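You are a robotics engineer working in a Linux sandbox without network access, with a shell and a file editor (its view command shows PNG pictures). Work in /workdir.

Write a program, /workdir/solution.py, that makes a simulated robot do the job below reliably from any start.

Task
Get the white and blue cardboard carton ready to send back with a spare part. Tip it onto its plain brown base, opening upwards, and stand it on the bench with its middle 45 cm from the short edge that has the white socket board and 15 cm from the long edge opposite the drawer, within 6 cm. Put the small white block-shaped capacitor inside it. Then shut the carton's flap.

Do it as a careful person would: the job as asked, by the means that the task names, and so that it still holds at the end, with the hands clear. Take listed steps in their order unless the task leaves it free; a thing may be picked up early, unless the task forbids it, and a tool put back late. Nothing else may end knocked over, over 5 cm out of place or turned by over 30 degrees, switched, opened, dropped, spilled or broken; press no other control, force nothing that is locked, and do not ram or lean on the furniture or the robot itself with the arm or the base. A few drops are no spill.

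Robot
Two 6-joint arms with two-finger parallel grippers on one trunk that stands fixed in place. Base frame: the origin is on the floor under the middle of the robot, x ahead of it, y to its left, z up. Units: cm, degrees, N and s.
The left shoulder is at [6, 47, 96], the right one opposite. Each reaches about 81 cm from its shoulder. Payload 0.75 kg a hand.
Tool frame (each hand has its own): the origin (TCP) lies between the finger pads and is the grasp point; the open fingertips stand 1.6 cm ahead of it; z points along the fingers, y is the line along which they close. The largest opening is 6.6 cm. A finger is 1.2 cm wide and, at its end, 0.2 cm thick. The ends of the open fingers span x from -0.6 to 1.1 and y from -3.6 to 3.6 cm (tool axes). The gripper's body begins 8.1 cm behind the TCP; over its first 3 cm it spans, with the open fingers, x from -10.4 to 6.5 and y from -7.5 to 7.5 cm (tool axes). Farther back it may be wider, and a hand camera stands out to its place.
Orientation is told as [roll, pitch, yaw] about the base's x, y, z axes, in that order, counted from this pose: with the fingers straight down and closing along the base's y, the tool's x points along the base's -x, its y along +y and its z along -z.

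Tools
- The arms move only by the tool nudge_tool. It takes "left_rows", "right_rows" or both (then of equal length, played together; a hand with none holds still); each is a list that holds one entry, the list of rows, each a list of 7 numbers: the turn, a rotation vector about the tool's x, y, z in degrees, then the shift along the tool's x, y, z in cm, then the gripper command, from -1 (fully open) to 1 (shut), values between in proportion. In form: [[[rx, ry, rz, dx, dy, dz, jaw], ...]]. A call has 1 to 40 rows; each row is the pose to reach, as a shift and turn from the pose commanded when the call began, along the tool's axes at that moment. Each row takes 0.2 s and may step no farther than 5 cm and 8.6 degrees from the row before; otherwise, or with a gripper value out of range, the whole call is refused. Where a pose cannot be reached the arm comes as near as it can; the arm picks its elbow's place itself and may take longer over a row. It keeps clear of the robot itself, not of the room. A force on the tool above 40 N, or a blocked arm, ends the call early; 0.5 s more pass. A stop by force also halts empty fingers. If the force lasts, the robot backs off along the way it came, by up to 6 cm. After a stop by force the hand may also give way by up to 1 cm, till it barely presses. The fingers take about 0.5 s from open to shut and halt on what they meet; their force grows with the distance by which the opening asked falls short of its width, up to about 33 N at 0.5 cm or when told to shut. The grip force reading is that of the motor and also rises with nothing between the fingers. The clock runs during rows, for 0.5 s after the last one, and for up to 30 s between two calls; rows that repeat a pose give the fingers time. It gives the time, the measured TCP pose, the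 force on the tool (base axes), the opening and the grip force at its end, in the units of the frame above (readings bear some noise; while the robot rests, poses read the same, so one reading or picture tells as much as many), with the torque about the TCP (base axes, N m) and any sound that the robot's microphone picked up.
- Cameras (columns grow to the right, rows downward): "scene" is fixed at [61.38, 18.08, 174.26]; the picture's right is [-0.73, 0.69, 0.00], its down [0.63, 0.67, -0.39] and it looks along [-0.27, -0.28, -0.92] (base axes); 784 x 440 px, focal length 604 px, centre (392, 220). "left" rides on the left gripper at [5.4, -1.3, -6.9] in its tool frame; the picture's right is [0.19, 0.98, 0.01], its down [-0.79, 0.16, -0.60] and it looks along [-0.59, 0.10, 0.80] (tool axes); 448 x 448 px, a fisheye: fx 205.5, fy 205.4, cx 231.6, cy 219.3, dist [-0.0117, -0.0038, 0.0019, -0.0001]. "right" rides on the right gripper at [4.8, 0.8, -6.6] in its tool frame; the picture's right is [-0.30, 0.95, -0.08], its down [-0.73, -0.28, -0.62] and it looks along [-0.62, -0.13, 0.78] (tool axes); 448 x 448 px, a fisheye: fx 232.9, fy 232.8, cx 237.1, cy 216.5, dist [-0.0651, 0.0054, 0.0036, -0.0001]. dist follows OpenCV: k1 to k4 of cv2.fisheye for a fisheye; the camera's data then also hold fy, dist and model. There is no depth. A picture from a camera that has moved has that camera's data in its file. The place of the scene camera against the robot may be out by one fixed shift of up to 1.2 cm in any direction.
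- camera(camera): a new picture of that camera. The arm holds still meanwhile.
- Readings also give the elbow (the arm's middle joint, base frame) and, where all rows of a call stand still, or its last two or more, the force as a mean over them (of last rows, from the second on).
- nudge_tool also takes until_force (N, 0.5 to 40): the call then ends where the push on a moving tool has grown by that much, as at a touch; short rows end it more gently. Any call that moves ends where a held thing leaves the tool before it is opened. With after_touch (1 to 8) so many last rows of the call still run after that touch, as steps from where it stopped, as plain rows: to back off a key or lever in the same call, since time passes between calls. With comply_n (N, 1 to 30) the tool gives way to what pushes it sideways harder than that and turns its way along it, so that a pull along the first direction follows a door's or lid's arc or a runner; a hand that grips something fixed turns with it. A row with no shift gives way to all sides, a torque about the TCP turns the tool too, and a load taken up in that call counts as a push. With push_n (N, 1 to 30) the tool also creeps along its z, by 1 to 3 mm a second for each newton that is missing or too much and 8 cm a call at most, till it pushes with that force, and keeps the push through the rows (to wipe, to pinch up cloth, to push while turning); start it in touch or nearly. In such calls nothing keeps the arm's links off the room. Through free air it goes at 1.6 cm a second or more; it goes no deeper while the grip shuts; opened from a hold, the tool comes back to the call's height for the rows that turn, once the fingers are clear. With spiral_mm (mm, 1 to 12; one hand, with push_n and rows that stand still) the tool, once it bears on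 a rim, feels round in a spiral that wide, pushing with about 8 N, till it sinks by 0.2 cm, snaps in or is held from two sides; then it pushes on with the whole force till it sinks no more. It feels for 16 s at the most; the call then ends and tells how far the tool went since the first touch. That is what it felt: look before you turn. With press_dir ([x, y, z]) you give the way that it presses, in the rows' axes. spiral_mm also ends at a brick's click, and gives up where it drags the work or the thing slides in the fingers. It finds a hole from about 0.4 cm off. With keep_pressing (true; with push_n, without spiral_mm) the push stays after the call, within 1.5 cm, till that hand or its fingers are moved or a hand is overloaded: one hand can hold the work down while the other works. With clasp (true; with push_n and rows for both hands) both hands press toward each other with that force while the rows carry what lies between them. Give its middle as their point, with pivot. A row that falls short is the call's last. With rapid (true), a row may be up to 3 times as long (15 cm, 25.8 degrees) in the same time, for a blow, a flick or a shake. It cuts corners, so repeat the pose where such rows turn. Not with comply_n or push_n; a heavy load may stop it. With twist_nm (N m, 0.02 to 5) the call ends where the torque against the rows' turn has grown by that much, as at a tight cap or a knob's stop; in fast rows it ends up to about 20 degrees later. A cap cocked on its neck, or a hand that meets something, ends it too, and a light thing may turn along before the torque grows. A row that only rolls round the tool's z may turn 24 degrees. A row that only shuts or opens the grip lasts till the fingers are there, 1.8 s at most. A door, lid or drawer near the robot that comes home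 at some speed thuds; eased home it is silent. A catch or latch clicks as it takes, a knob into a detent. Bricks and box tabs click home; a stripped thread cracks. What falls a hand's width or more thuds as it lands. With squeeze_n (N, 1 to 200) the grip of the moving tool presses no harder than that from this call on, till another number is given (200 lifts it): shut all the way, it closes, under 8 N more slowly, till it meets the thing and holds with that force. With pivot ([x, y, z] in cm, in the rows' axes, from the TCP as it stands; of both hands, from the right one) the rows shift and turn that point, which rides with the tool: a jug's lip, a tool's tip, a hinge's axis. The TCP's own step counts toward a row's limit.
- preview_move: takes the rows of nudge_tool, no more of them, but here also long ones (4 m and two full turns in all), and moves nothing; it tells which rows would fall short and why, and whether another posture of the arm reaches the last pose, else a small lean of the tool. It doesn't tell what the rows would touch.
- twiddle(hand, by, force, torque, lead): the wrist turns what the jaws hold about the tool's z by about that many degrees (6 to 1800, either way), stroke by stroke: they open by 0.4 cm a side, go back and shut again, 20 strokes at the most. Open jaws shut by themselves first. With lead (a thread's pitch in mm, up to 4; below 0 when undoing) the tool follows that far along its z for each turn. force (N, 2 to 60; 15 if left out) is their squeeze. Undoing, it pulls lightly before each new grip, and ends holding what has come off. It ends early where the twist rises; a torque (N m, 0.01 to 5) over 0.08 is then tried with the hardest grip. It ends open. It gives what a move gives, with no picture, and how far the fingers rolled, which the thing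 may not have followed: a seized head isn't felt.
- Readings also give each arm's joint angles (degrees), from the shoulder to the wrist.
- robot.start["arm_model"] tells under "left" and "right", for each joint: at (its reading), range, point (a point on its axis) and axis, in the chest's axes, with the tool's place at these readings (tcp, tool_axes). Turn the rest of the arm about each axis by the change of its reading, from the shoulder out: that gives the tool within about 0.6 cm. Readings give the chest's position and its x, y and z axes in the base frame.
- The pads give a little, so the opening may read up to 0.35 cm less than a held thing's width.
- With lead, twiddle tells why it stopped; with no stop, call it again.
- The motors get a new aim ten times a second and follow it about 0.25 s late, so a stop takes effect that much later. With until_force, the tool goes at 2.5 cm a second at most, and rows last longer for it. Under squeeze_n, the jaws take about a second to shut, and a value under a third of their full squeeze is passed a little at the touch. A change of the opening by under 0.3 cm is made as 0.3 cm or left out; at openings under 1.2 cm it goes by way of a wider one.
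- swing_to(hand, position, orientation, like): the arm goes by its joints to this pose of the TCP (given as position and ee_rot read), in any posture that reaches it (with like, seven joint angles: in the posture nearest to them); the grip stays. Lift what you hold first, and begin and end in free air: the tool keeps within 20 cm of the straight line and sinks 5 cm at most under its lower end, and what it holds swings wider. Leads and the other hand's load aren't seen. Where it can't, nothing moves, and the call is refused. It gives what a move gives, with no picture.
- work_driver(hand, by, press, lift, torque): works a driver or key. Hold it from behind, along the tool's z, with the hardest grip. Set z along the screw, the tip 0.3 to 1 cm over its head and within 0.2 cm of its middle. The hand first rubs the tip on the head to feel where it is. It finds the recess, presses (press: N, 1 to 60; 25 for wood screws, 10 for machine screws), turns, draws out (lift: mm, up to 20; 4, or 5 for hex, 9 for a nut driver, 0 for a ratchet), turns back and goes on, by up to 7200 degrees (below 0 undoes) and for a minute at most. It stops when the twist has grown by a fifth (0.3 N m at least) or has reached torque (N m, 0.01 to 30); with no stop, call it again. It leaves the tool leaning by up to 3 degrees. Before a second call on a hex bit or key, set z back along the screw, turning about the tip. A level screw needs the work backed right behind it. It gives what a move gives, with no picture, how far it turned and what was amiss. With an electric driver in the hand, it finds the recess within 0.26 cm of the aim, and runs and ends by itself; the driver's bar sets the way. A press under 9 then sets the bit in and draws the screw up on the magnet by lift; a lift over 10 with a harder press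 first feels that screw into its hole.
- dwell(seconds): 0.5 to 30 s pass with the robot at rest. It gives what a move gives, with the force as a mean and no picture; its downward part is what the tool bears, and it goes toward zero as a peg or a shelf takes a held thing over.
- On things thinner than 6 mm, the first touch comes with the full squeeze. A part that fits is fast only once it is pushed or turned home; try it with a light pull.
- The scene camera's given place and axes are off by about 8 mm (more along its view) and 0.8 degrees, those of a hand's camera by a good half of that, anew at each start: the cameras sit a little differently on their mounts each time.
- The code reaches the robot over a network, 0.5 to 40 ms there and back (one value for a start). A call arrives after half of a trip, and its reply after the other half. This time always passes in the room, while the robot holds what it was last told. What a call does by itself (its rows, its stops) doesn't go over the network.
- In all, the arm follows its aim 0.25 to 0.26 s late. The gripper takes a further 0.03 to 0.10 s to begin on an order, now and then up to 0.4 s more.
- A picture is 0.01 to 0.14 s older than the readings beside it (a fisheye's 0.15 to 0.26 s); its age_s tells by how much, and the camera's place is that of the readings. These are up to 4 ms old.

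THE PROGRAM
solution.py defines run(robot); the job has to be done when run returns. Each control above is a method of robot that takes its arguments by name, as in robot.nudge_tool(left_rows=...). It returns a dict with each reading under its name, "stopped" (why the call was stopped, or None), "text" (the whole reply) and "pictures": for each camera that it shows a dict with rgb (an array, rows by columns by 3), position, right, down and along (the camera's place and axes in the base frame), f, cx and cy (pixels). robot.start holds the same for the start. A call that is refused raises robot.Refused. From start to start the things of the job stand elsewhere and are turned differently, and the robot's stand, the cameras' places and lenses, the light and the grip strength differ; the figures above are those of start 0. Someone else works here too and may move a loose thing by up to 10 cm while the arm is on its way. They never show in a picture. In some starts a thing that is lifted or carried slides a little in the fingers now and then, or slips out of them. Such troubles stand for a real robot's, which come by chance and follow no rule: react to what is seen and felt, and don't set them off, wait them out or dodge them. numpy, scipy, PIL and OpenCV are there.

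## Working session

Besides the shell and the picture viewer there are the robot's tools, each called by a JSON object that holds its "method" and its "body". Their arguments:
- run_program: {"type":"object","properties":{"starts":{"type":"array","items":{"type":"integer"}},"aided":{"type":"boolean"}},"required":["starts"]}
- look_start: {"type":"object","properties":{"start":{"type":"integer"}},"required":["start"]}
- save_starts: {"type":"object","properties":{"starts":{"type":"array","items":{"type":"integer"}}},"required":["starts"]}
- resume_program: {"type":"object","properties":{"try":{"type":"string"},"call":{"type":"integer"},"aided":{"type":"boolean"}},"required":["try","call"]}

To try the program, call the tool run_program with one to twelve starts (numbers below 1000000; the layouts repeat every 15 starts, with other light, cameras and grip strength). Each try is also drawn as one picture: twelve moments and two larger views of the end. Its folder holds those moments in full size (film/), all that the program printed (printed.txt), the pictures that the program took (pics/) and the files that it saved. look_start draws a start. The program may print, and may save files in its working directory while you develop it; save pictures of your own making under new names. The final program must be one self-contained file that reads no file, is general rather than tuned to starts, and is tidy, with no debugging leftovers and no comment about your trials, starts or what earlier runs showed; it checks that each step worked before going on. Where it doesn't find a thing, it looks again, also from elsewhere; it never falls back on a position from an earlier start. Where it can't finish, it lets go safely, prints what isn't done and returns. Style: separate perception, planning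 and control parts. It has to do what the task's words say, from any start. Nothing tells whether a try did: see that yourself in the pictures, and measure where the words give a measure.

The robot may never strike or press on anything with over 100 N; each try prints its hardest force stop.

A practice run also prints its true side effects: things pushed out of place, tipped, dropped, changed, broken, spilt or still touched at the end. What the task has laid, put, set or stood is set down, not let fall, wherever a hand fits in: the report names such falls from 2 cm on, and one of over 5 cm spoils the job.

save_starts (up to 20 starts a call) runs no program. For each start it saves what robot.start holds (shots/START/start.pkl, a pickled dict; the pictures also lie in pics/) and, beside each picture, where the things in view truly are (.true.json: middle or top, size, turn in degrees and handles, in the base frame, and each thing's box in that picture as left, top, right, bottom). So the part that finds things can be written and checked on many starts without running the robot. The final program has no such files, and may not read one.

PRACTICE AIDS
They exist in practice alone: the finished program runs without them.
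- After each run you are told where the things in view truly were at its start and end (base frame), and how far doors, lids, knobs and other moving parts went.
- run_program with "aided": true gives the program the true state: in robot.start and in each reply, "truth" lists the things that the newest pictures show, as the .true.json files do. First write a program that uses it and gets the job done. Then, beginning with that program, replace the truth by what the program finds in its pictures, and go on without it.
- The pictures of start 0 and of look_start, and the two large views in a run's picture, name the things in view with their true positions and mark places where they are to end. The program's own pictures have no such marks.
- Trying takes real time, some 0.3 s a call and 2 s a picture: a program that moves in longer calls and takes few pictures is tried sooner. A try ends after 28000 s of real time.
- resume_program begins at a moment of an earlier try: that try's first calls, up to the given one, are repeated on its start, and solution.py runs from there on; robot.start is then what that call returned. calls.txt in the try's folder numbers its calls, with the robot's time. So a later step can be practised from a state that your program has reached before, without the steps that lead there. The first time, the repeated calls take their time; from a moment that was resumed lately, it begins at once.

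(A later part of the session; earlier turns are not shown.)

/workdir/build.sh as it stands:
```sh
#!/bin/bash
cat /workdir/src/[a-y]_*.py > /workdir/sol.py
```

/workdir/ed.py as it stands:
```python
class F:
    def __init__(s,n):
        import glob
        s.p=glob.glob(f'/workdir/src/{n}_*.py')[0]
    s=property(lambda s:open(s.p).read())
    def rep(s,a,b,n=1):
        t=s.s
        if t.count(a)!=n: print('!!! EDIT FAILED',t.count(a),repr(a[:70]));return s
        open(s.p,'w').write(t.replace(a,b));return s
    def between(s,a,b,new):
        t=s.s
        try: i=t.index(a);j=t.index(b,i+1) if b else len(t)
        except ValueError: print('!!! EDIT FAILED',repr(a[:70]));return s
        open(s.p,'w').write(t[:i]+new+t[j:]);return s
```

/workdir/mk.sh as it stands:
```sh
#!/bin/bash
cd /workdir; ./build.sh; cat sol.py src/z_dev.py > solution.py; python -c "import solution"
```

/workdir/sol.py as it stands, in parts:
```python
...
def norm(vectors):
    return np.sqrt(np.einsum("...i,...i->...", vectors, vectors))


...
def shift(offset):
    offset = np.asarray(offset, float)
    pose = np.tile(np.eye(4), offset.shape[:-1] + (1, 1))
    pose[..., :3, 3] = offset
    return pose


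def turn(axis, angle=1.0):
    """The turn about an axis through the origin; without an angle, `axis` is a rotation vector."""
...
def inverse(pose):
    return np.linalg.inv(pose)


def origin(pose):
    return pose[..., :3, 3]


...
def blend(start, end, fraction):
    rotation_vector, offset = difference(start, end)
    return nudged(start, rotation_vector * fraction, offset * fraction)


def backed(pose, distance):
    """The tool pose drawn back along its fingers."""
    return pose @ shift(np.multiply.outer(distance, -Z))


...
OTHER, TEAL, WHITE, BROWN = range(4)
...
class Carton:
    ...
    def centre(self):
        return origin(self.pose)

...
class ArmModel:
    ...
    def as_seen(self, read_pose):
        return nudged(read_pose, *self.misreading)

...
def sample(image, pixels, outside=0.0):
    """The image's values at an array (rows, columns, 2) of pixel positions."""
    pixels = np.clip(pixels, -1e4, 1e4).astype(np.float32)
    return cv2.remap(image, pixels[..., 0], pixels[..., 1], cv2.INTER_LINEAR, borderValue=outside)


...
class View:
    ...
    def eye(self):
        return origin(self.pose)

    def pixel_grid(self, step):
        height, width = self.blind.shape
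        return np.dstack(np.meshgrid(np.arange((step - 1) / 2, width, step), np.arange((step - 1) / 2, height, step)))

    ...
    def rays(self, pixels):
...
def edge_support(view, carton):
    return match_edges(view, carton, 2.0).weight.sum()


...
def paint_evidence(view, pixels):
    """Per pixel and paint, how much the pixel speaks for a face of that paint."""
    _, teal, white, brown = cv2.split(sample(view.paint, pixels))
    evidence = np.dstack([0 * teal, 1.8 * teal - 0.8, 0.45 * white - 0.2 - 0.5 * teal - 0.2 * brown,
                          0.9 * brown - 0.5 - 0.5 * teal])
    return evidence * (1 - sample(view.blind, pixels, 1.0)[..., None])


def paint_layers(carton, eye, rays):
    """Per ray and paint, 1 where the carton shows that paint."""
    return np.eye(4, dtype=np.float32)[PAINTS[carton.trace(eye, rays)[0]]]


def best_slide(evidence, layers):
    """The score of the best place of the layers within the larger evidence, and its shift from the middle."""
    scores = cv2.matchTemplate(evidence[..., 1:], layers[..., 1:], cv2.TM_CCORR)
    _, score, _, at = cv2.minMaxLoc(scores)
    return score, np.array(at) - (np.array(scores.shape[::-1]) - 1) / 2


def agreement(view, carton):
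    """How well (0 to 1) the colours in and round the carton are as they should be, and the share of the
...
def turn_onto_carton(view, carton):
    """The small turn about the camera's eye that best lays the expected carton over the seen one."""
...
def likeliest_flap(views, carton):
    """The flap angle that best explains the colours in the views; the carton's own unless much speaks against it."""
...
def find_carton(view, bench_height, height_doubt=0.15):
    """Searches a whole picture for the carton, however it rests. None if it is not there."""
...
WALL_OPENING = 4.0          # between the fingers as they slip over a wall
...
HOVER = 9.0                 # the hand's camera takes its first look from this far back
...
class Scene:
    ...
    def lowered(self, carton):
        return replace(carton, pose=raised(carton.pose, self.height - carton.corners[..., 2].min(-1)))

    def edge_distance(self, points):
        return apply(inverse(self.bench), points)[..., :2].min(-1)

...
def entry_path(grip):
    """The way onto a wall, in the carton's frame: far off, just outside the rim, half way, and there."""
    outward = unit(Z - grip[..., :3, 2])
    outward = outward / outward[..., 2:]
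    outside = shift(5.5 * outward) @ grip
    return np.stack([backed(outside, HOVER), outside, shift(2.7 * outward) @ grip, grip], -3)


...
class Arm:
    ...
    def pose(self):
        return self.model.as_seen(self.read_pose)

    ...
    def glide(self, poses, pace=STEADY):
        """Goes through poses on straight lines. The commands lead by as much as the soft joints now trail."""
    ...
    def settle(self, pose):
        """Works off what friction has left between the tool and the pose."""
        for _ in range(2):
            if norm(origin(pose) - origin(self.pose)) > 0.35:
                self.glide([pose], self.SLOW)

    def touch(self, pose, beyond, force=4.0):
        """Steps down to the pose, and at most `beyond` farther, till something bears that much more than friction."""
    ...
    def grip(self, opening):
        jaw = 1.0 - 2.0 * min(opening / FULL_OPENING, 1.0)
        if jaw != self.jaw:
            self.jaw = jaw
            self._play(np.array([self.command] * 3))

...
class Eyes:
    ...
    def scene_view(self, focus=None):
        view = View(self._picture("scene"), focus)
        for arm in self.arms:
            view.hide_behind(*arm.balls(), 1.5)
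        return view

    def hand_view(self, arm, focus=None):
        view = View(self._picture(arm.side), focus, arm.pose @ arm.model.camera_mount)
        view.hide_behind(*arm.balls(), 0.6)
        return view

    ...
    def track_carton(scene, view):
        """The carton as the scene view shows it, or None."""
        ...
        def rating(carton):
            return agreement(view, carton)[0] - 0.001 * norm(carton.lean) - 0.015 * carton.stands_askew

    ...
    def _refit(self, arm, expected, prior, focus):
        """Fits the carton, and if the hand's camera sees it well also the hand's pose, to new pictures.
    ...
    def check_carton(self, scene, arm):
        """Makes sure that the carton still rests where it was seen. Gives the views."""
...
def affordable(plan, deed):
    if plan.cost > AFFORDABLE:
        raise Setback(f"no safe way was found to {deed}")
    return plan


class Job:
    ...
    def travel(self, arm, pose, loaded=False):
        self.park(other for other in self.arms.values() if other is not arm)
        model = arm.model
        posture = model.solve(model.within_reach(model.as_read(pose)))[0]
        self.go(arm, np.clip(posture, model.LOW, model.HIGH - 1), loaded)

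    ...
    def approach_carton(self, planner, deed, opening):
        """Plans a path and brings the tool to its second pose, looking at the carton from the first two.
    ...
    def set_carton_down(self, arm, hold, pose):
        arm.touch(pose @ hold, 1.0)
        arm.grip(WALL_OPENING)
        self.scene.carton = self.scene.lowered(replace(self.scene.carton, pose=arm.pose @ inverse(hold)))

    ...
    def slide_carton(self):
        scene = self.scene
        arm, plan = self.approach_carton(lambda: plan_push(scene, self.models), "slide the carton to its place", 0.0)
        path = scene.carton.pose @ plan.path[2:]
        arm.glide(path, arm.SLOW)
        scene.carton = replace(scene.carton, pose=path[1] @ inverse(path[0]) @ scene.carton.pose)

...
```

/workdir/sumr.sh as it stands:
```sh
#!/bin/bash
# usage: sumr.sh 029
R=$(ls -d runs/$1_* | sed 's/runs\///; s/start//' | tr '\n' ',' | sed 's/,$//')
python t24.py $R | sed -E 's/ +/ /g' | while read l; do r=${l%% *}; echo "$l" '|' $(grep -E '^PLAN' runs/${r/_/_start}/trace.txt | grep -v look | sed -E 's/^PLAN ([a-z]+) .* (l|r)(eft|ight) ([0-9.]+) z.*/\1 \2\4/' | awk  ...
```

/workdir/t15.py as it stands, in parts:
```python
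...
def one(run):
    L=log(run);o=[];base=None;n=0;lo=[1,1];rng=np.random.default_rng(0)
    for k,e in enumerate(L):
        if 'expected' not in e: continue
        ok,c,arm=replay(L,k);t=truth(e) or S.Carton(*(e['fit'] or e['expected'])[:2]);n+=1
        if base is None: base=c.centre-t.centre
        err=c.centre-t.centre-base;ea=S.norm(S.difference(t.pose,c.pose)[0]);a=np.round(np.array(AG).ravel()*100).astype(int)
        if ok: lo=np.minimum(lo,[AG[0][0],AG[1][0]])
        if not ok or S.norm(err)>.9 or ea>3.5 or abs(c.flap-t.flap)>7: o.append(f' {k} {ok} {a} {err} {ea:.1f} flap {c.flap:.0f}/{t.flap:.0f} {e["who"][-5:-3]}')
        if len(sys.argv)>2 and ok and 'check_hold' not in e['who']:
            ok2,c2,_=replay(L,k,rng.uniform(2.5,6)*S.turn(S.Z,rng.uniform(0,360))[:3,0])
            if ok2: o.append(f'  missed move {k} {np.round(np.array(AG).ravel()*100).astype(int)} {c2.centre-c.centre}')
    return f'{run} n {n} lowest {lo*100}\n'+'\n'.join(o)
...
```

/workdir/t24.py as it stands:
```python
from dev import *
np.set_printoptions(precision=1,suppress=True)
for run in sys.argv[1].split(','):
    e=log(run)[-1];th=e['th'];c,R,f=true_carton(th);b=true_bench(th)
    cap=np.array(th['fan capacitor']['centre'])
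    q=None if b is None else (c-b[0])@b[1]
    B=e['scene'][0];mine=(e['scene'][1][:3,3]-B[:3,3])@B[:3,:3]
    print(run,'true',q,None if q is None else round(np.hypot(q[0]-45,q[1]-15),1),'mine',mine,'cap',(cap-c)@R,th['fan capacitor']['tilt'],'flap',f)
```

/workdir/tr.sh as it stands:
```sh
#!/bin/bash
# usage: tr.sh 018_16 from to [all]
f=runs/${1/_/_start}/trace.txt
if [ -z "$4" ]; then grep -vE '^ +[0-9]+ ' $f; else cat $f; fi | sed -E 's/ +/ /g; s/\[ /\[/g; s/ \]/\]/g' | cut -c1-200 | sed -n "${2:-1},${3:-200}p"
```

```bash
cd /workdir; cat > e1.py <<'E'
from ed import F
F('b').between('def turn_onto_carton(','def likeliest_flap(','''def turn_onto_carton(view, carton, play):
    """The turn about the camera's eye, by up to `play` pixels, that best lays the expected carton over the seen one."""
    step = 4
    pixels = view.pixel_grid(step)
    evidence = np.pad(paint_evidence(view, pixels), ((play // step,), (play // step,), (0,)))
    layers = paint_layers(carton, view.eye, view.rays(pixels))
    shown = (layers[..., OTHER] == 0) & (sample(view.blind, pixels, 1.0) < 0.1)
    if not shown.any():
        return np.eye(4)
    expected = pixels[shown].mean(0)
    seen = expected + step * best_slide(evidence, layers)[1]
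    return shift(view.eye) @ turn(np.degrees(np.cross(view.rays(seen), view.rays(expected)))) @ shift(-view.eye)


''')
F('g').rep('def _refit(self, arm, expected, prior, focus):','def _refit(self, arm, expected, prior, focus, held=False):').rep('''        correction = turn_onto_carton(near, expected)
''','''        correction = turn_onto_carton(near, expected, 48)
        if held and agreement(far, expected)[0] < 0.9:      # the misreading has changed as the hand turned
            drift = inverse(turn_onto_carton(far, expected, 16))
            expected, correction = replace(expected, pose=drift @ expected.pose), drift @ correction
''').rep('scene.carton.flap), prior, scene.focus)','scene.carton.flap), prior, scene.focus, True)')
E
python e1.py; ./build.sh; sed -i "s/if 'expected' not in e: continue/if 'expected' not in e or os.environ.get('HOLD') and 'check_hold' not in e['who']: continue/" t15.py; R=$(ls -d runs/02[5689]_* | sed 's/runs\///; s/start//' | tr '\n' ',' | sed 's/,$//'); sed -i "s/if base is None: base=c.centre-t.centre/if base is None: base=L[4]['scene'][1][:3,3]-truth(L[3]).centre/" t15.py; HOLD=1 python t15.py $R | grep -v '^$' | grep -B1 '^ ' | grep -v '^--' | sed -E "s/ n .*//; s/\['check.*//; s/ +/ /g" | tr '\n' ' ' | sed -E 's/ (02[0-9]_)/\n\1/g'
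```

```text
026_36  13 True [ 99 77 100 76 100 25] [-0.1 0.1 0.1] 2.0 flap 72/84   15 True [ 76 64 99 70 100 21] [-0.3 -0.1 -1.3] 1.5 flap 84/84   17 True [100 66 99 67 100 23] [-0.5 -0.5 -1.3] 5.4 flap 77/84 
026_41  13 True [ 92 52 100 57 100 23] [ 0.6 0.1 -0.9] 2.1 flap 88/90   15 True [ 99 53 99 53 100 24] [ 0.4 0.1 -0.8] 2.3 flap 89/90 
026_5  13 True [ 96 35 99 35 100 31] [ 0.4 0.3 -0.9] 2.1 flap 72/73   15 True [ 99 38 100 38 100 31] [ 0.5 0.3 -0.8] 2.1 flap 73/73 
026_78  13 True [62 73 97 69 98 32] [-0.1 0.3 2.2] 2.9 flap 84/87   15 True [83 69 96 72 98 32] [-0.2 0.1 2.2] 2.8 flap 84/87 
028_213  13 True [ 85 74 100 71 100 33] [-0.6 -0. 0.7] 1.6 flap 88/89   15 True [100 73 100 73 100 33] [-0.6 -0. 0.8] 1.4 flap 89/89 
028_219  13 True [ 99 63 100 64 100 31] [ 0.3 -0.2 -1. ] 1.5 flap 92/91   15 True [100 64 100 63 100 31] [ 0.2 -0.1 -1.1] 1.8 flap 92/91 
029_222  18 True [11 43 89 49 96 15] [-0.1 0.1 1.7] 1.8 flap 94/94 
029_223  13 True [ 81 63 97 72 100 33] [-0. 0.5 1. ] 1.2 flap 84/82   15 True [ 96 70 96 70 100 33] [0.2 0.4 1. ] 0.9 flap 83/82 
029_224  13 True [ 89 63 100 70 100 27] [ 0.3 -0. -1.1] 0.7 flap 109/106   15 True [ 99 65 100 64 100 28] [ 0.2 -0. -1.2] 0.9 flap 109/106 
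029_228  13 True [ 78 77 100 73 99 42] [-0.3 0.2 1.3] 2.2 flap 108/108   15 True [ 99 73 100 73 99 43] [-0.4 0.2 1.3] 2.0 flap 109/108 
029_235  25 True [100 27 100 27 99 43] [0.1 0.1 0.3] 3.6 flap 116/118  
```

```bash
cd /workdir; cat > e1.py <<'E'
from ed import F
F('f').rep('''    @property
    def upward_force(self):''','''    @property
    def lost_load(self):
        return "left the tool" in (self.readings["stopped"] or "")

    @property
    def upward_force(self):''')
F('g').between('    def approach_carton(','    # ---- Looking ----','''    def approach_carton(self, planner, deed, opening):
        """Plans a path and brings the tool to its first pose. Gives the arm and the plan."""
        scene = self.scene
        for _ in range(2):
            plan, planned_flap = affordable(planner(), deed), scene.carton.flap
            arm = self.arms[plan.model.side]
            arm.grip(opening)
            self.travel(arm, scene.carton.pose @ plan.path[0])
            self.close_in(arm, plan.path[:1])
            if abs(scene.carton.flap - planned_flap) < 4.0:
                break
        return arm, plan

    def close_in(self, arm, path):
        """Follows a path in the carton's frame and looks at the carton after each short stretch.
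        If it has moved, the hand may be inside it, and so goes back by the very way it came."""
        scene, trail = self.scene, []
        try:
            for end in path:
                start = inverse(scene.carton.pose) @ arm.pose
                for part in (0.5, 1.0) if norm(origin(end) - origin(start)) > 7.5 else (1.0,):
                    trail.insert(0, arm.read_pose)
                    arm.settle(scene.carton.pose @ blend(start, end, part), tries=1)
                    self.eyes.check_carton(scene, arm)
                arm.settle(scene.carton.pose @ end)
        except Setback:
            arm.glide(arm.model.as_seen(np.array(trail)), arm.SLOW)
            self.eyes.refind_carton(scene, arm)
            raise

''').rep('''        arm.glide(scene.carton.pose @ plan.path[2:], arm.SLOW)
        self.eyes.check_carton(scene, arm)
        arm.settle(scene.carton.pose @ plan.path[-1])
''','''        self.close_in(arm, plan.path[1::2])
''').rep('''        self.set_carton_down(arm, hold, plan.target)
        self.put_back = None

''','''        arm.touch(plan.target @ hold, 1.0)
        self.leave_carton(arm, hold)

''').between('    def set_carton_down(','    def slide_carton(','''    def leave_carton(self, arm, hold):
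        """Lets the carton go and draws the fingers out of it."""
        scene = self.scene
        arm.grip(WALL_OPENING)
        self.put_back = None
        held = arm.pose @ inverse(hold)
        scene.carton = scene.lowered(replace(scene.carton, pose=held))
        arm.glide(held @ entry_path(hold)[1:2], arm.SLOW)

    def give_up_carton(self, arm, hold):
        """Sets the carton down where it is, in case the hand still has it, and backs well away from it."""
        if not arm.lost_load:
            held = replace(self.scene.carton, pose=arm.pose @ inverse(hold))
            arm.touch(self.scene.lowered(held).pose @ hold, 1.0)
        self.leave_carton(arm, hold)
        arm.glide([backed(arm.pose, HOVER)])
        self.eyes.refind_carton(self.scene, arm)

''').rep('''        path = scene.carton.pose @ plan.path[2:]
''','''        self.close_in(arm, plan.path[1:2])
        path = scene.carton.pose @ plan.path[2:]
''').rep('''        path = scene.carton.pose @ plan.path
''','''        self.close_in(arm, plan.path[1:2])
        path = scene.carton.pose @ plan.path
''',2).rep('''        self.eyes.check_carton(scene, arm)
        arm.settle(scene.carton.pose @ path[0])
        arm.glide(scene.carton.pose @ path[1:2], arm.SLOW)
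        self.eyes.check_carton(scene, arm)
''','''        self.close_in(arm, path[:2])
''').rep('''        if found and rating(found) > rating(carton) + 0.01 and edge_support(view, found) > 0.7 * edge_support(view, carton):
''','''        if (scene.bears(found) and rating(found) > rating(carton) + 0.01
                and edge_support(view, found) > 0.7 * edge_support(view, carton)):
''').rep('''    def _refit(''','''    def refind_carton(self, scene, arm):
        """Finds a carton that has moved, if the cameras see it from where they are."""
        carton = (self.track_carton(scene, self.scene_view(scene.focus))
                  or find_carton(self.hand_view(arm, scene.focus), scene.height))
        if scene.bears(carton):
            scene.carton = carton

    def _refit(''').rep('''            if carton:
                return carton
''','''            if self.scene.bears(carton):
                return carton
''')
F('f').rep('''    def settle(self, pose):
        """Works off what friction has left between the tool and the pose."""
        for _ in range(2):''','''    def settle(self, pose, tries=2):
        """Goes slowly to a pose nearby, and works off what friction leaves between the tool and it."""
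        for _ in range(tries):''')
F('e').rep('''    def rule_out_capacitor(self):''','''    def bears(self, carton):
        """Whether there is a carton, and it is on the bench."""
        return carton is not None and self.edge_distance(carton.centre[None])[0] > -2.0

    def rule_out_capacitor(self):''')
E
python e1.py; ./mk.sh; ./tr.sh 029_225 1 300 | sed -n 6,20p | cut -c1-100
```

```text
SURVEY 3 [45.5 3.9 80.3] tilt 0.2 flap 71.5 | true low 75.4 tilt 0.2 flap 70.7 err [-0.3 0. -0.1][-0
PLAN open the flap wider left 0.6 z [-0.7 -0.3 -0.7]
 refit 5 [98. 90. 100. 90.] [45.5 3.9 80.3] tilt 0.2 flap 71.5 | true low 75.4 tilt 0.2 flap 70.7 er
 refit 7 [98. 83. 100. 60.] [45.5 3.9 80.3] tilt 0.2 flap 70.6 | true low 75.4 tilt 0.2 flap 70.7 er
 cap 8 1.83 True [47.9 -11.3 77.6] [0. 0. 1.] err [-0.4 0.7 -0.1] yaw -4 tilt 0
SURVEY 8 [45.4 4. 80.3] tilt 0.6 flap 123.2 | true low 75.4 tilt 0.2 flap 120.7 err [-0.7 -0.2 0.1][
PLAN carry the carton right 1.4 z [-0.5 -0.2 -0.8]
 refit 10 [100. 85. 100. 79.] [45.4 4. 80.3] tilt 0.4 flap 123.0 | true low 75.4 tilt 0.2 flap 120.7
 refit 12 [100. 65. 98. 76.] [45.4 4. 80.2] tilt 0.3 flap 122.9 | true low 75.4 tilt 0.2 flap 120.7 
 refit 14 [100. 69. 97. 50.] [45.4 4. 80.2] tilt 0.3 flap 123.0 | true low 75.4 tilt 0.2 flap 120.7 
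 refit 16 [100. 69. 97. 39.] [46.6 3.1 85.] tilt 10.8 flap 130.2 | true low 78.7 tilt 11.0 flap 129.
 refit 18 [100. 63. 95. 39.] [62.8 -15.6 83.7] tilt 1.7 flap 130.8 | true low 78.7 tilt 1.8 flap 129
 refit 20 [100. 63. 95. 39.] [63.5 -15.7 82.1] tilt 0.2 flap 129.8 | true low 77.3 tilt 1.0 flap 129
 cap 21 1.80 True [47.9 -11.3 77.6] [0. 0. 1.] err [-0.2 0.8 -0.1] yaw -4 tilt 0
SURVEY 21 [63.9 -15.7 80.2] tilt 0.3 flap 129.6 | true low 75.4 tilt 0.2 flap 129.6 err [-0.2 0.2 -0
```

{"method": "run_program", "body": {"starts": [226,222,250,231,232,233,234,236], "aided": true}}

```text
start 226: the program ran to its end; ended at 226 s after 143 calls; force stops 0; side effects: none; picture: runs/030_start226/film.png
truly, at the start (base frame, cm): torch carton middle [50.0, 63.2, 81.5], turned 123.0 degrees; bench back strip top [77.4, 35.8, 76.5], turned 140.0 degrees; fan capacitor middle [38.9, 54.2, 77.4], turned -2.0 degrees; carton flap middle [54.8, 55.7, 77.5], turned to 81.1 degrees (shut 0.0, open 150.0)
truly, at the end (base frame, cm): torch carton middle [61.1, 50.0, 79.9], turned 83.0 degrees; bench back strip top [77.4, 35.8, 76.5], turned 140.0 degrees; torch carton top [61.1, 50.0, 76.6], turned 83.0 degrees; carton flap middle [61.1, 50.4, 83.4], turned to -0.0 degrees (shut 0.0, open 150.0)
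truly, parts that move: carton flap turns from 0 (shut) to 150 (open) degrees: 81.1 at the start, -0 to 115.6 on the way, -0 at the end; iron mains switch turns from -12 (shut) to 12 (open) degrees: -12 at the start, -12 to -12 on the way, -12 at the end
The carton stands packed and shut at its place.
real 247

start 222: the program ran to its end; ended at 254 s after 151 calls; force stops 0; side effects: none; picture: runs/030_start222/film.png
truly, at the start (base frame, cm): torch carton middle [51.0, -2.8, 81.4], turned 3.0 degrees; bench back strip top [50.4, -43.1, 75.5], turned 96.0 degrees; fan capacitor middle [40.3, -4.6, 76.3], turned -61.0 degrees; torch carton top [51.1, 0.5, 81.3], turned 3.0 degrees; carton flap middle [50.2, -11.7, 76.7], turned to 88.1 degrees (shut 0.0, open 150.0); plastic cup middle [51.9, 13.3, 80.0], turned 45.0 degrees
truly, at the end (base frame, cm): torch carton middle [48.9, -22.3, 78.9], turned 19.0 degrees; bench back strip top [50.4, -43.1, 75.5], turned 96.0 degrees; fan capacitor middle [48.2, -23.5, 76.5], turned -162.0 degrees; torch carton top [48.9, -22.3, 75.6], turned 19.0 degrees; carton flap middle [49.4, -22.1, 82.3], turned to -0.0 degrees (shut 0.0, open 150.0)
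truly, parts that move: carton flap turns from 0 (shut) to 150 (open) degrees: 88.1 at the start, -0 to 116.2 on the way, -0 at the end; iron mains switch turns from -12 (shut) to 12 (open) degrees: -12 at the start, -12 to -12 on the way, -12 at the end
Setback: the carton is not where it was seen.
The carton stands packed and shut at its place.
real 278

start 250: the program ran to its end; ended at 203 s after 138 calls; force stops 0; side effects: none; picture: runs/030_start250/film.png
truly, at the start (base frame, cm): torch carton middle [35.6, 71.2, 79.3], turned 140.0 degrees; bench back strip top [71.2, 38.0, 75.9], turned 140.0 degrees; fan capacitor middle [37.8, 53.9, 76.8], turned -70.0 degrees; carton flap middle [37.7, 69.4, 87.8], turned to 65.4 degrees (shut 0.0, open 150.0)
truly, at the end (base frame, cm): torch carton middle [54.0, 52.7, 79.3], turned 80.0 degrees; bench back strip top [71.2, 38.0, 75.9], turned 140.0 degrees; carton flap middle [54.1, 53.1, 82.8], turned to -0.0 degrees (shut 0.0, open 150.0)
truly, parts that move: carton flap turns from 0 (shut) to 150 (open) degrees: 65.4 at the start, -0 to 125.4 on the way, -0 at the end; iron mains switch turns from -12 (shut) to 12 (open) degrees: -12 at the start, -12 to -12 on the way, -12 at the end
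The carton stands packed and shut at its place.
real 226

start 231: the program ran to its end; ended at 260 s after 157 calls; force stops 0; side effects: none; picture: runs/030_start231/film.png
truly, at the start (base frame, cm): torch carton middle [45.9, -6.9, 82.5], turned 71.0 degrees; bench back strip top [46.3, -49.2, 76.6], turned 96.0 degrees; fan capacitor middle [36.6, -11.4, 77.5], turned 132.0 degrees; torch carton top [45.5, -3.7, 82.1], turned 71.0 degrees; carton flap middle [46.7, -16.3, 79.4], turned to 83.5 degrees (shut 0.0, open 150.0); plastic cup middle [45.5, 8.4, 81.1], turned 127.0 degrees
truly, at the end (base frame, cm): torch carton middle [46.1, -27.7, 80.0], turned 97.0 degrees; bench back strip top [46.3, -49.2, 76.6], turned 96.0 degrees; fan capacitor middle [46.2, -29.8, 77.7], turned 98.0 degrees; torch carton top [46.1, -27.7, 76.8], turned 97.0 degrees; carton flap middle [46.1, -27.2, 83.5], turned to -0.0 degrees (shut 0.0, open 150.0)
truly, parts that move: carton flap turns from 0 (shut) to 150 (open) degrees: 83.5 at the start, -0 to 117.9 on the way, -0 at the end; iron mains switch turns from -12 (shut) to 12 (open) degrees: -12 at the start, -12 to -12 on the way, -12 at the end
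Setback: the carton is not where it was seen.
The carton stands packed and shut at its place.
real 286

start 232: the program ran to its end; ended at 265 s after 165 calls; force stops 0; side effects: none; picture: runs/030_start232/film.png
truly, at the start (base frame, cm): torch carton middle [38.9, -32.2, 78.9], turned 94.0 degrees; bench back strip top [39.6, -80.7, 75.4], turned 94.0 degrees; fan capacitor middle [41.3, -43.1, 76.3], turned -160.0 degrees; torch carton top [38.9, -32.2, 75.6], turned 94.0 degrees; carton flap middle [39.1, -36.3, 87.7], turned to 81.7 degrees (shut 0.0, open 150.0); insulating tape middle [48.5, -46.7, 76.4], turned 45.0 degrees; top left small parts cabinet drawer middle [23.1, 89.9, 112.8], slid to 0.0 (shut 0.0, open 12.5); top second small parts cabinet drawer middle [32.8, 90.5, 112.8], slid to 0.0 (shut 0.0, open 12.5); spirit pad tin middle [52.1, -57.1, 76.4], turned 104.0 degrees
truly, at the end (base frame, cm): torch carton middle [37.3, -61.0, 78.9], turned 89.0 degrees; bench back strip top [39.6, -80.7, 75.4], turned 94.0 degrees; carton flap middle [37.3, -60.6, 82.4], turned to 0.4 degrees (shut 0.0, open 150.0); top left small parts cabinet drawer middle [23.1, 89.9, 112.8], slid to 0.0 (shut 0.0, open 12.5)
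truly, parts that move: carton flap turns from 0 (shut) to 150 (open) degrees: 81.7 at the start, 0.4 to 109 on the way, 0.4 at the end; top left small parts cabinet drawer slides from 0 (shut) to 125 (open) mm: 0 at the start, 0 to 0 on the way, 0 at the end; top second small parts cabinet drawer slides from 0 (shut) to 125 (open) mm: 0 at the start, 0 to 0 on the way, 0 at the end; iron mains switch turns from -12 (shut) to 12 (open) degrees: -12 at the start, -12 to -12 on the way, -12 at the end
Setback: the carton is not where it was seen.
The carton stands packed and shut at its place.
real 297

start 233: the program ran to its end; ended at 267 s after 158 calls; force stops 0; side effects: none; picture: runs/030_start233/film.png
truly, at the start (base frame, cm): torch carton middle [46.3, 1.8, 78.6], turned 135.0 degrees; bench back strip top [79.0, -34.2, 75.2], turned 135.0 degrees; fan capacitor middle [47.4, -8.4, 76.1], turned 23.0 degrees; torch carton top [46.3, 1.8, 75.3], turned 135.0 degrees; carton flap middle [50.3, -2.1, 87.5], turned to 96.9 degrees (shut 0.0, open 150.0); plastic cup middle [38.8, 9.8, 79.7], turned 110.0 degrees
truly, at the end (base frame, cm): torch carton middle [63.7, -16.9, 78.6], turned 135.0 degrees; bench back strip top [79.0, -34.2, 75.2], turned 135.0 degrees; torch carton top [63.7, -16.9, 75.3], turned 135.0 degrees; carton flap middle [63.4, -16.6, 82.1], turned to -0.0 degrees (shut 0.0, open 150.0)
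truly, parts that move: carton flap turns from 0 (shut) to 150 (open) degrees: 96.9 at the start, -0 to 115.8 on the way, -0 at the end; iron mains switch turns from -12 (shut) to 12 (open) degrees: -12 at the start, -12 to -12 on the way, -12 at the end
The carton stands packed and shut at its place.
real 286

start 234: the program ran to its end; ended at 307 s after 170 calls; force stops 0; side effects: none; picture: runs/030_start234/film.png
truly, at the start (base frame, cm): torch carton middle [56.7, -2.3, 80.0], turned 123.0 degrees; bench back strip top [82.5, -31.4, 75.0], turned 136.0 degrees; fan capacitor middle [42.0, -5.6, 75.9], turned -169.0 degrees; torch carton top [55.0, 0.4, 80.0], turned 123.0 degrees; carton flap middle [61.6, -9.8, 75.6], turned to 85.6 degrees (shut 0.0, open 150.0); plastic cup middle [46.8, 10.2, 79.5], turned 118.0 degrees
truly, at the end (base frame, cm): torch carton middle [66.2, -16.3, 78.4], turned 136.0 degrees; bench back strip top [82.5, -31.4, 75.0], turned 136.0 degrees; fan capacitor middle [67.4, -17.5, 76.1], turned -36.0 degrees; carton flap middle [65.8, -16.0, 81.9], turned to -0.0 degrees (shut 0.0, open 150.0)
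truly, parts that move: carton flap turns from 0 (shut) to 150 (open) degrees: 85.6 at the start, -0 to 111.5 on the way, -0 at the end
Setback: the carton is not where it was seen.
The carton stands packed and shut at its place.
real 314

start 236: the program ran to its end; ended at 375 s after 212 calls; force stops 0; side effects: none; picture: runs/030_start236/film.png
truly, at the start (base frame, cm): torch carton middle [54.4, -1.6, 81.6], turned -13.0 degrees; bench back strip top [82.0, -29.9, 75.4], turned 138.0 degrees; fan capacitor middle [48.5, -5.9, 76.3], turned -103.0 degrees; torch carton top [51.9, 0.5, 82.2], turned -13.0 degrees; carton flap middle [60.4, -7.0, 76.2], turned to 80.1 degrees (shut 0.0, open 150.0); plastic cup middle [43.1, 7.9, 79.9], turned 145.0 degrees
truly, at the end (base frame, cm): torch carton middle [64.5, -16.4, 78.8], turned 138.0 degrees; bench back strip top [82.0, -29.9, 75.4], turned 138.0 degrees; torch carton top [64.5, -16.4, 75.6], turned 138.0 degrees; carton flap middle [64.1, -16.2, 82.3], turned to -0.0 degrees (shut 0.0, open 150.0)
truly, parts that move: carton flap turns from 0 (shut) to 150 (open) degrees: 80.1 at the start, -0 to 109.1 on the way, -0 at the end; iron mains switch turns from -12 (shut) to 12 (open) degrees: -12 at the start, -12 to -12 on the way, -12 at the end
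Setback: stopped in row 10 (right hand): the held thing left the tool; the commanded pose is now the measured one.
Setback: the capacitor is not where it was seen.
The carton stands packed and shut at its place.
real 386
```

```bash
cd /workdir; ./sumr.sh 030; ./tr.sh 030_236 1 400 a | grep -B9 -A9 'Setback: stop' | cut -c1-165; ./tr.sh 030_236 1 400 | grep -B7 -A3 'Setback: the cap' | cut -c1-125;  ./tr.sh 030_232 1 400 a | tail -19 | head -9| cut -c1-165; for r in 030_222 030_231 030_232 030_234; do echo "== $r"; ./tr.sh $r 1 300 a | grep -B3 -A3 Setback | cut -c1-95; done
```

```text
030_222 true [47.2 13. 3.4] 3.0 mine [46.6 13.6 3.5] cap [-1. -0.9 -2.4] 0 flap -0.0 | carry r1.8 carry r1.2
030_226 true [46.4 12.7 3.4] 2.7 mine [46.4 13.2 3.5] cap [-2.2 0.1 -2.4] 0 flap -0.0 | carry l1.3
030_231 true [46.6 14.3 3.4] 1.7 mine [45.6 14.7 3.5] cap [-2.1 0.2 -2.3] 0 flap -0.0 | carry r1.2 carry r1.8
030_232 true [48.2 11.4 3.5] 4.8 mine [46.8 11.6 3.5] cap [-2.3 -0.4 -2.4] 0 flap 0.4 | carry r0.7 carry r0.9
030_233 true [44.9 13.7 3.4] 1.3 mine [43.8 14. 3.5] cap [-2.2 0.1 -2.4] 0 flap -0.0 | carry r1.1
030_234 true [45.8 11.8 3.4] 3.3 mine [44.8 12.1 3.5] cap [-1.7 0. -2.3] 0 flap -0.0 | carry r1.9 carry r2.8
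030_236 true [46. 10.6 3.4] 4.5 mine [44.9 10.7 3.5] cap [-0.2 0.9 -2. ] 90 flap -0.0 | carry r3.5 take r5.4 take r9.8 take r3.9 take r5.7 take r4.8
030_250 true [45.4 12.5 3.4] 2.5 mine [44.8 12.8 3.5] cap [-1.1 -0.5 -2.3] 0 flap -0.0 | carry l0.9
 92 take_capacitor.ease_off r 2 t 156.4 [48.9 -6.3 77.] F [22. 20. -6.] w 5.36 g 0.0 
 93 take_capacitor.ease_off r 2 t 157.4 [48.7 -6.4 77.] F [2. 3. -8.] w 5.36 g 0.1 
 94 take_capacitor.ease_off r 2 t 158.3 [48.8 -6.4 77.4] F [-3. -2. -8.] w 5.36 g 0.0 
 95 take_capacitor.grip r 3 t 159.7 [49. -6.2 77.7] F [-0. -0. -7.] w 2.3 g 33.4 
 96 take_capacitor.glide r 6 t 161.4 [48.5 -6.7 80.8] F [-2. -2. -9.] w 2.3 g 32.5 
 drop 1.1
PLAN reach into the carton right 1.1 z [-0.5 -0.4 -0.8]
 97 go.glide r 3 t 163.1 [48.7 -6.7 81.7] F [-3. -3. -8.] w 2.28 g 32.9 
 98 go.swing r 30 t 165.9 [55.7 -3.6 86.6] F [-1. -1. -0.] w 0.0 g 24.9 stopped in row 10 (right hand): the held thing left the tool
Setback: stopped in row 10 (right hand): the held thing left the tool; the commanded pose is now the measured one.
 99 give_up_capacitor.grip r 3 t 167.2 [55.5 -3.6 86.6] F [-19. -16. -3.] w 2.0 g 0.0 
 100 go.swing r 24 t 172.7 [21.4 -46.7 118.8] F [8. 2. 10.] w 2.0 g 0.1 
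 101 go.swing r 2 t 173.6 [18.8 -47.5 118.9] F [6. 2. 10.] w 2.0 g 0.1 
 cap 28 1.28 False [60.7 -1. 77.5] [0. 1. 0.] err [0. -0.9 -0.1] yaw -177 tilt 90
SURVEY 28 [63.7 -17.6 79.7] tilt 0.2 flap 110.3 | true low 75.3 tilt 0.2 flap 109.1 err [-0. 0.3 0.7][-0.9 -1.2 0.9] bench 76.3 miss 4.2 cup [13. 13.8] filled False
 drop 0.9
PLAN take the capacitor right 5.4 z [0.4 -0.6 0.7]
 103 go.swing r 31 t 182.9 [54. -4. 86.6] F [-12. -11. 7.] w 2.0 g 0.2 
 104 take_capacitor.grip r 3 t 185.2 [54. -4. 86.5] F [-2. -4. 0.] w 6.6 g 0.2 
 gauge 30 1.41 False [61.8 0.1 77.2] [0. 1. 0.] err [1.1 0.3 -0.4] yaw -180 tilt 90
PLAN take the capacitor right 9.8 z [0.4 -0.6 0.7]
 cap 31 0.72 False [69.8 4.5 77.5] [0. 1. 0.] err [17.5 -0.6 -0.1] yaw 80 tilt 90
 gauge 31 0.18 False [73.4 5.6 76.6] [0. 1. 0.] err [21.1 0.6 -1.] yaw 86 tilt 90
PLAN take a look right 0.1 z [0.4 0.4 -0.8]
 cap 32 0.50 False [69.6 8.1 77.5] [0. 1. 0.] err [17.4 3. -0.1] yaw 80 tilt 90
 gauge 32 0.36 False [70. 8.1 77.2] [0. 1. 0.] err [17.7 3. -0.4] yaw 74 tilt 90
Setback: the capacitor is not where it was seen.
 cap 33 1.21 False [52.4 4.1 77.5] [0. 1. 0.] err [0.1 -0.9 -0.1] yaw 176 tilt 90
SURVEY 33 [63.7 -17.6 79.7] tilt 0.2 flap 110.4 | true low 75.3 tilt 0.2 flap 109.1 err [-0. 0.3 0.7][-0.9 -1.2 0.9] bench 76
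 drop 0.9
 149 touch.glide r 3 t 241.4 [36.6 -58.4 86.1] F [1. -2. 5.] w 0.0 g 22.4 
 150 touch.glide r 3 t 242.6 [36.5 -58.3 85.7] F [0. -3. 7.] w 0.0 g 22.1 
 151 touch.glide r 3 t 243.7 [36.5 -58.3 85.4] F [3. -2. 6.] w 0.0 g 23.0 
 152 touch.glide r 3 t 244.8 [36.5 -58.3 85.2] F [2. -4. 6.] w 0.0 g 22.4 
 153 touch.glide r 3 t 245.9 [36.5 -58.3 84.9] F [2. -3. 7.] w 0.0 g 22.8 
 154 touch.glide r 3 t 247.0 [36.4 -58.2 84.6] F [-0. -1. 6.] w 0.0 g 22.9 
 155 touch.glide r 3 t 248.2 [36.5 -58.3 84.3] F [1. -2. 6.] w 0.0 g 23.1 
 156 touch.glide r 3 t 249.3 [36.5 -58.3 83.9] F [2. -2. 6.] w 0.0 g 22.8 
 157 shut_flap.glide r 4 t 250.6 [36.3 -58.1 88.1] F [0. 2. -10.] w 0.0 g 22.4 
== 030_222
 17 settle.glide r 7 t 45.8 [42. -14.1 84.3] F [-12. -7. 6.] w 4.01 g 0.0 
 refit 7 [61. 89. 88. 76. 61. 85.] NONE mis [2.9 2.3 -3.3] [-0.7 1.7 2.]
 20 close_in.glide r 7 t 48.2 [42.6 -17.5 87.1] F [14. 6. -9.] w 4.01 g 0.1 
Setback: the carton is not where it was seen.
 22 go.swing r 31 t 57.9 [18.9 -47.2 118.4] F [2. 2. -10.] w 4.01 g 0.1 
 cap 9 0.91 False [38.7 -3.4 77.1] [0. 0. 1.] err [0. -0.7 -0.1] yaw -179 tilt 0
SURVEY 9 [47.7 4.8 81.9] tilt 80.9 flap 91.0 | true low 75.4 tilt 78.7 flap 88.2 err [2.2 -1.2 
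== 030_231
 20 settle.glide r 7 t 46.6 [43. -13.6 89.6] F [-11. -6. 6.] w 4.01 g 0.0 
 refit 9 [48. 74. 99. 85. 47. 74.] NONE mis [-0.8 1.9 0.5] [-3.4 -0.3 -0.2]
 23 close_in.glide r 13 t 50.3 [41.7 -21.7 92.8] F [12. 4. -8.] w 4.01 g 0.0 
Setback: the carton is not where it was seen.
 25 go.swing r 25 t 58.8 [19.2 -47.2 118.4] F [2. 1. -9.] w 4.01 g 0.1 
 cap 11 0.70 False [31.7 -12.1 77.9] [0. 0. 1.] err [-2.8 -0.6 -0.2] yaw -85 tilt 0
SURVEY 11 [39.3 -2.1 83.1] tilt 89.7 flap 87.3 | true low 76.5 tilt 89.3 flap 87.4 err [0. 1.1 
== 030_232
 41 settle.glide r 7 t 74.3 [30.6 -32.5 87.2] F [0. 3. 8.] w 3.99 g 0.2 
 refit 16 [55. 73. 89. 62. 55. 74.] NONE mis [3.9 -0.6 -0.5] [-1.7 3.2 -1.]
 44 close_in.glide r 13 t 78.0 [28.7 -33. 95.6] F [2. -1. -10.] w 3.99 g 0.0 
Setback: the carton is not where it was seen.
 47 go.swing r 19 t 88.0 [18.9 -47. 118.2] F [2. 3. -9.] w 3.99 g 0.0 
 cap 19 0.72 False [26.9 -62.6 76.7] [0. 0. -1.] err [-13.2 -21.5 0.1] yaw 160 tilt 0
SURVEY 19 [30.1 -30.5 79.2] tilt 0.0 flap 111.0 | true low 75.4 tilt 0.2 flap 108.0 err [-0.3 -
== 030_234
 20 settle.glide r 7 t 48.9 [57.6 -14.9 87.] F [-15. -5. 6.] w 4.0 g 0.0 
 refit 7 [41. 93. 97. 72. 38. 94.] NONE mis [-1.6 -0.1 -0.2] [-0.4 1.3 1.7]
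 23 close_in.glide r 7 t 51.5 [56.8 -18.6 87.6] F [15. 5. -10.] w 4.0 g 0.0 
Setback: the carton is not where it was seen.
 25 go.swing r 20 t 59.0 [35.8 -28.1 108.] F [1. 2. -8.] w 4.0 g 0.1 
 26 go.swing r 23 t 64.1 [18.9 -47.3 118.3] F [2. -2. -6.] w 4.0 g 0.1 
 cap 9 1.56 True [41.7 -5.2 78.3] [0. 0. 1.] err [-0.9 -0.1 -0.1] yaw 1 tilt 0
```

```bash
cd /workdir && wc -l src/* && cat build.sh mk.sh && awk 'length>120' sol.py | wc -l && ls
```

```text
   306 src/a_model.py
   402 src/b_carton.py
   186 src/c_bench.py
   118 src/d_capacitor.py
   469 src/e_plan.py
   154 src/f_control.py
   479 src/g_job.py
    71 src/z_dev.py
    11 src/z_extra.txt
  2196 total
#!/bin/bash
cat /workdir/src/[a-y]_*.py > /workdir/sol.py
#!/bin/bash
cd /workdir; ./build.sh; cat sol.py src/z_dev.py > solution.py; python -c "import solution"
15
__pycache__
build.sh
dev.py
e1.py
ed.py
exp
exp.py
mk.sh
mont.py
pics
runs
safe_027.py
shots
show.py
sol.py
solution.py
src
start0
sumr.sh
t1.py
t10.py
t11.py
t12.py
t13.py
t15.py
t16.py
t17.py
t18.py
t19.py
t2.py
t20.py
t21.py
t22.py
t23.py
t24.py
t25.py
t26.py
t27.py
t28.py
t29.py
t3.py
t4.py
t5.py
t6.py
t7.py
t8.py
t9.py
tab.py
tr.sh
v
```

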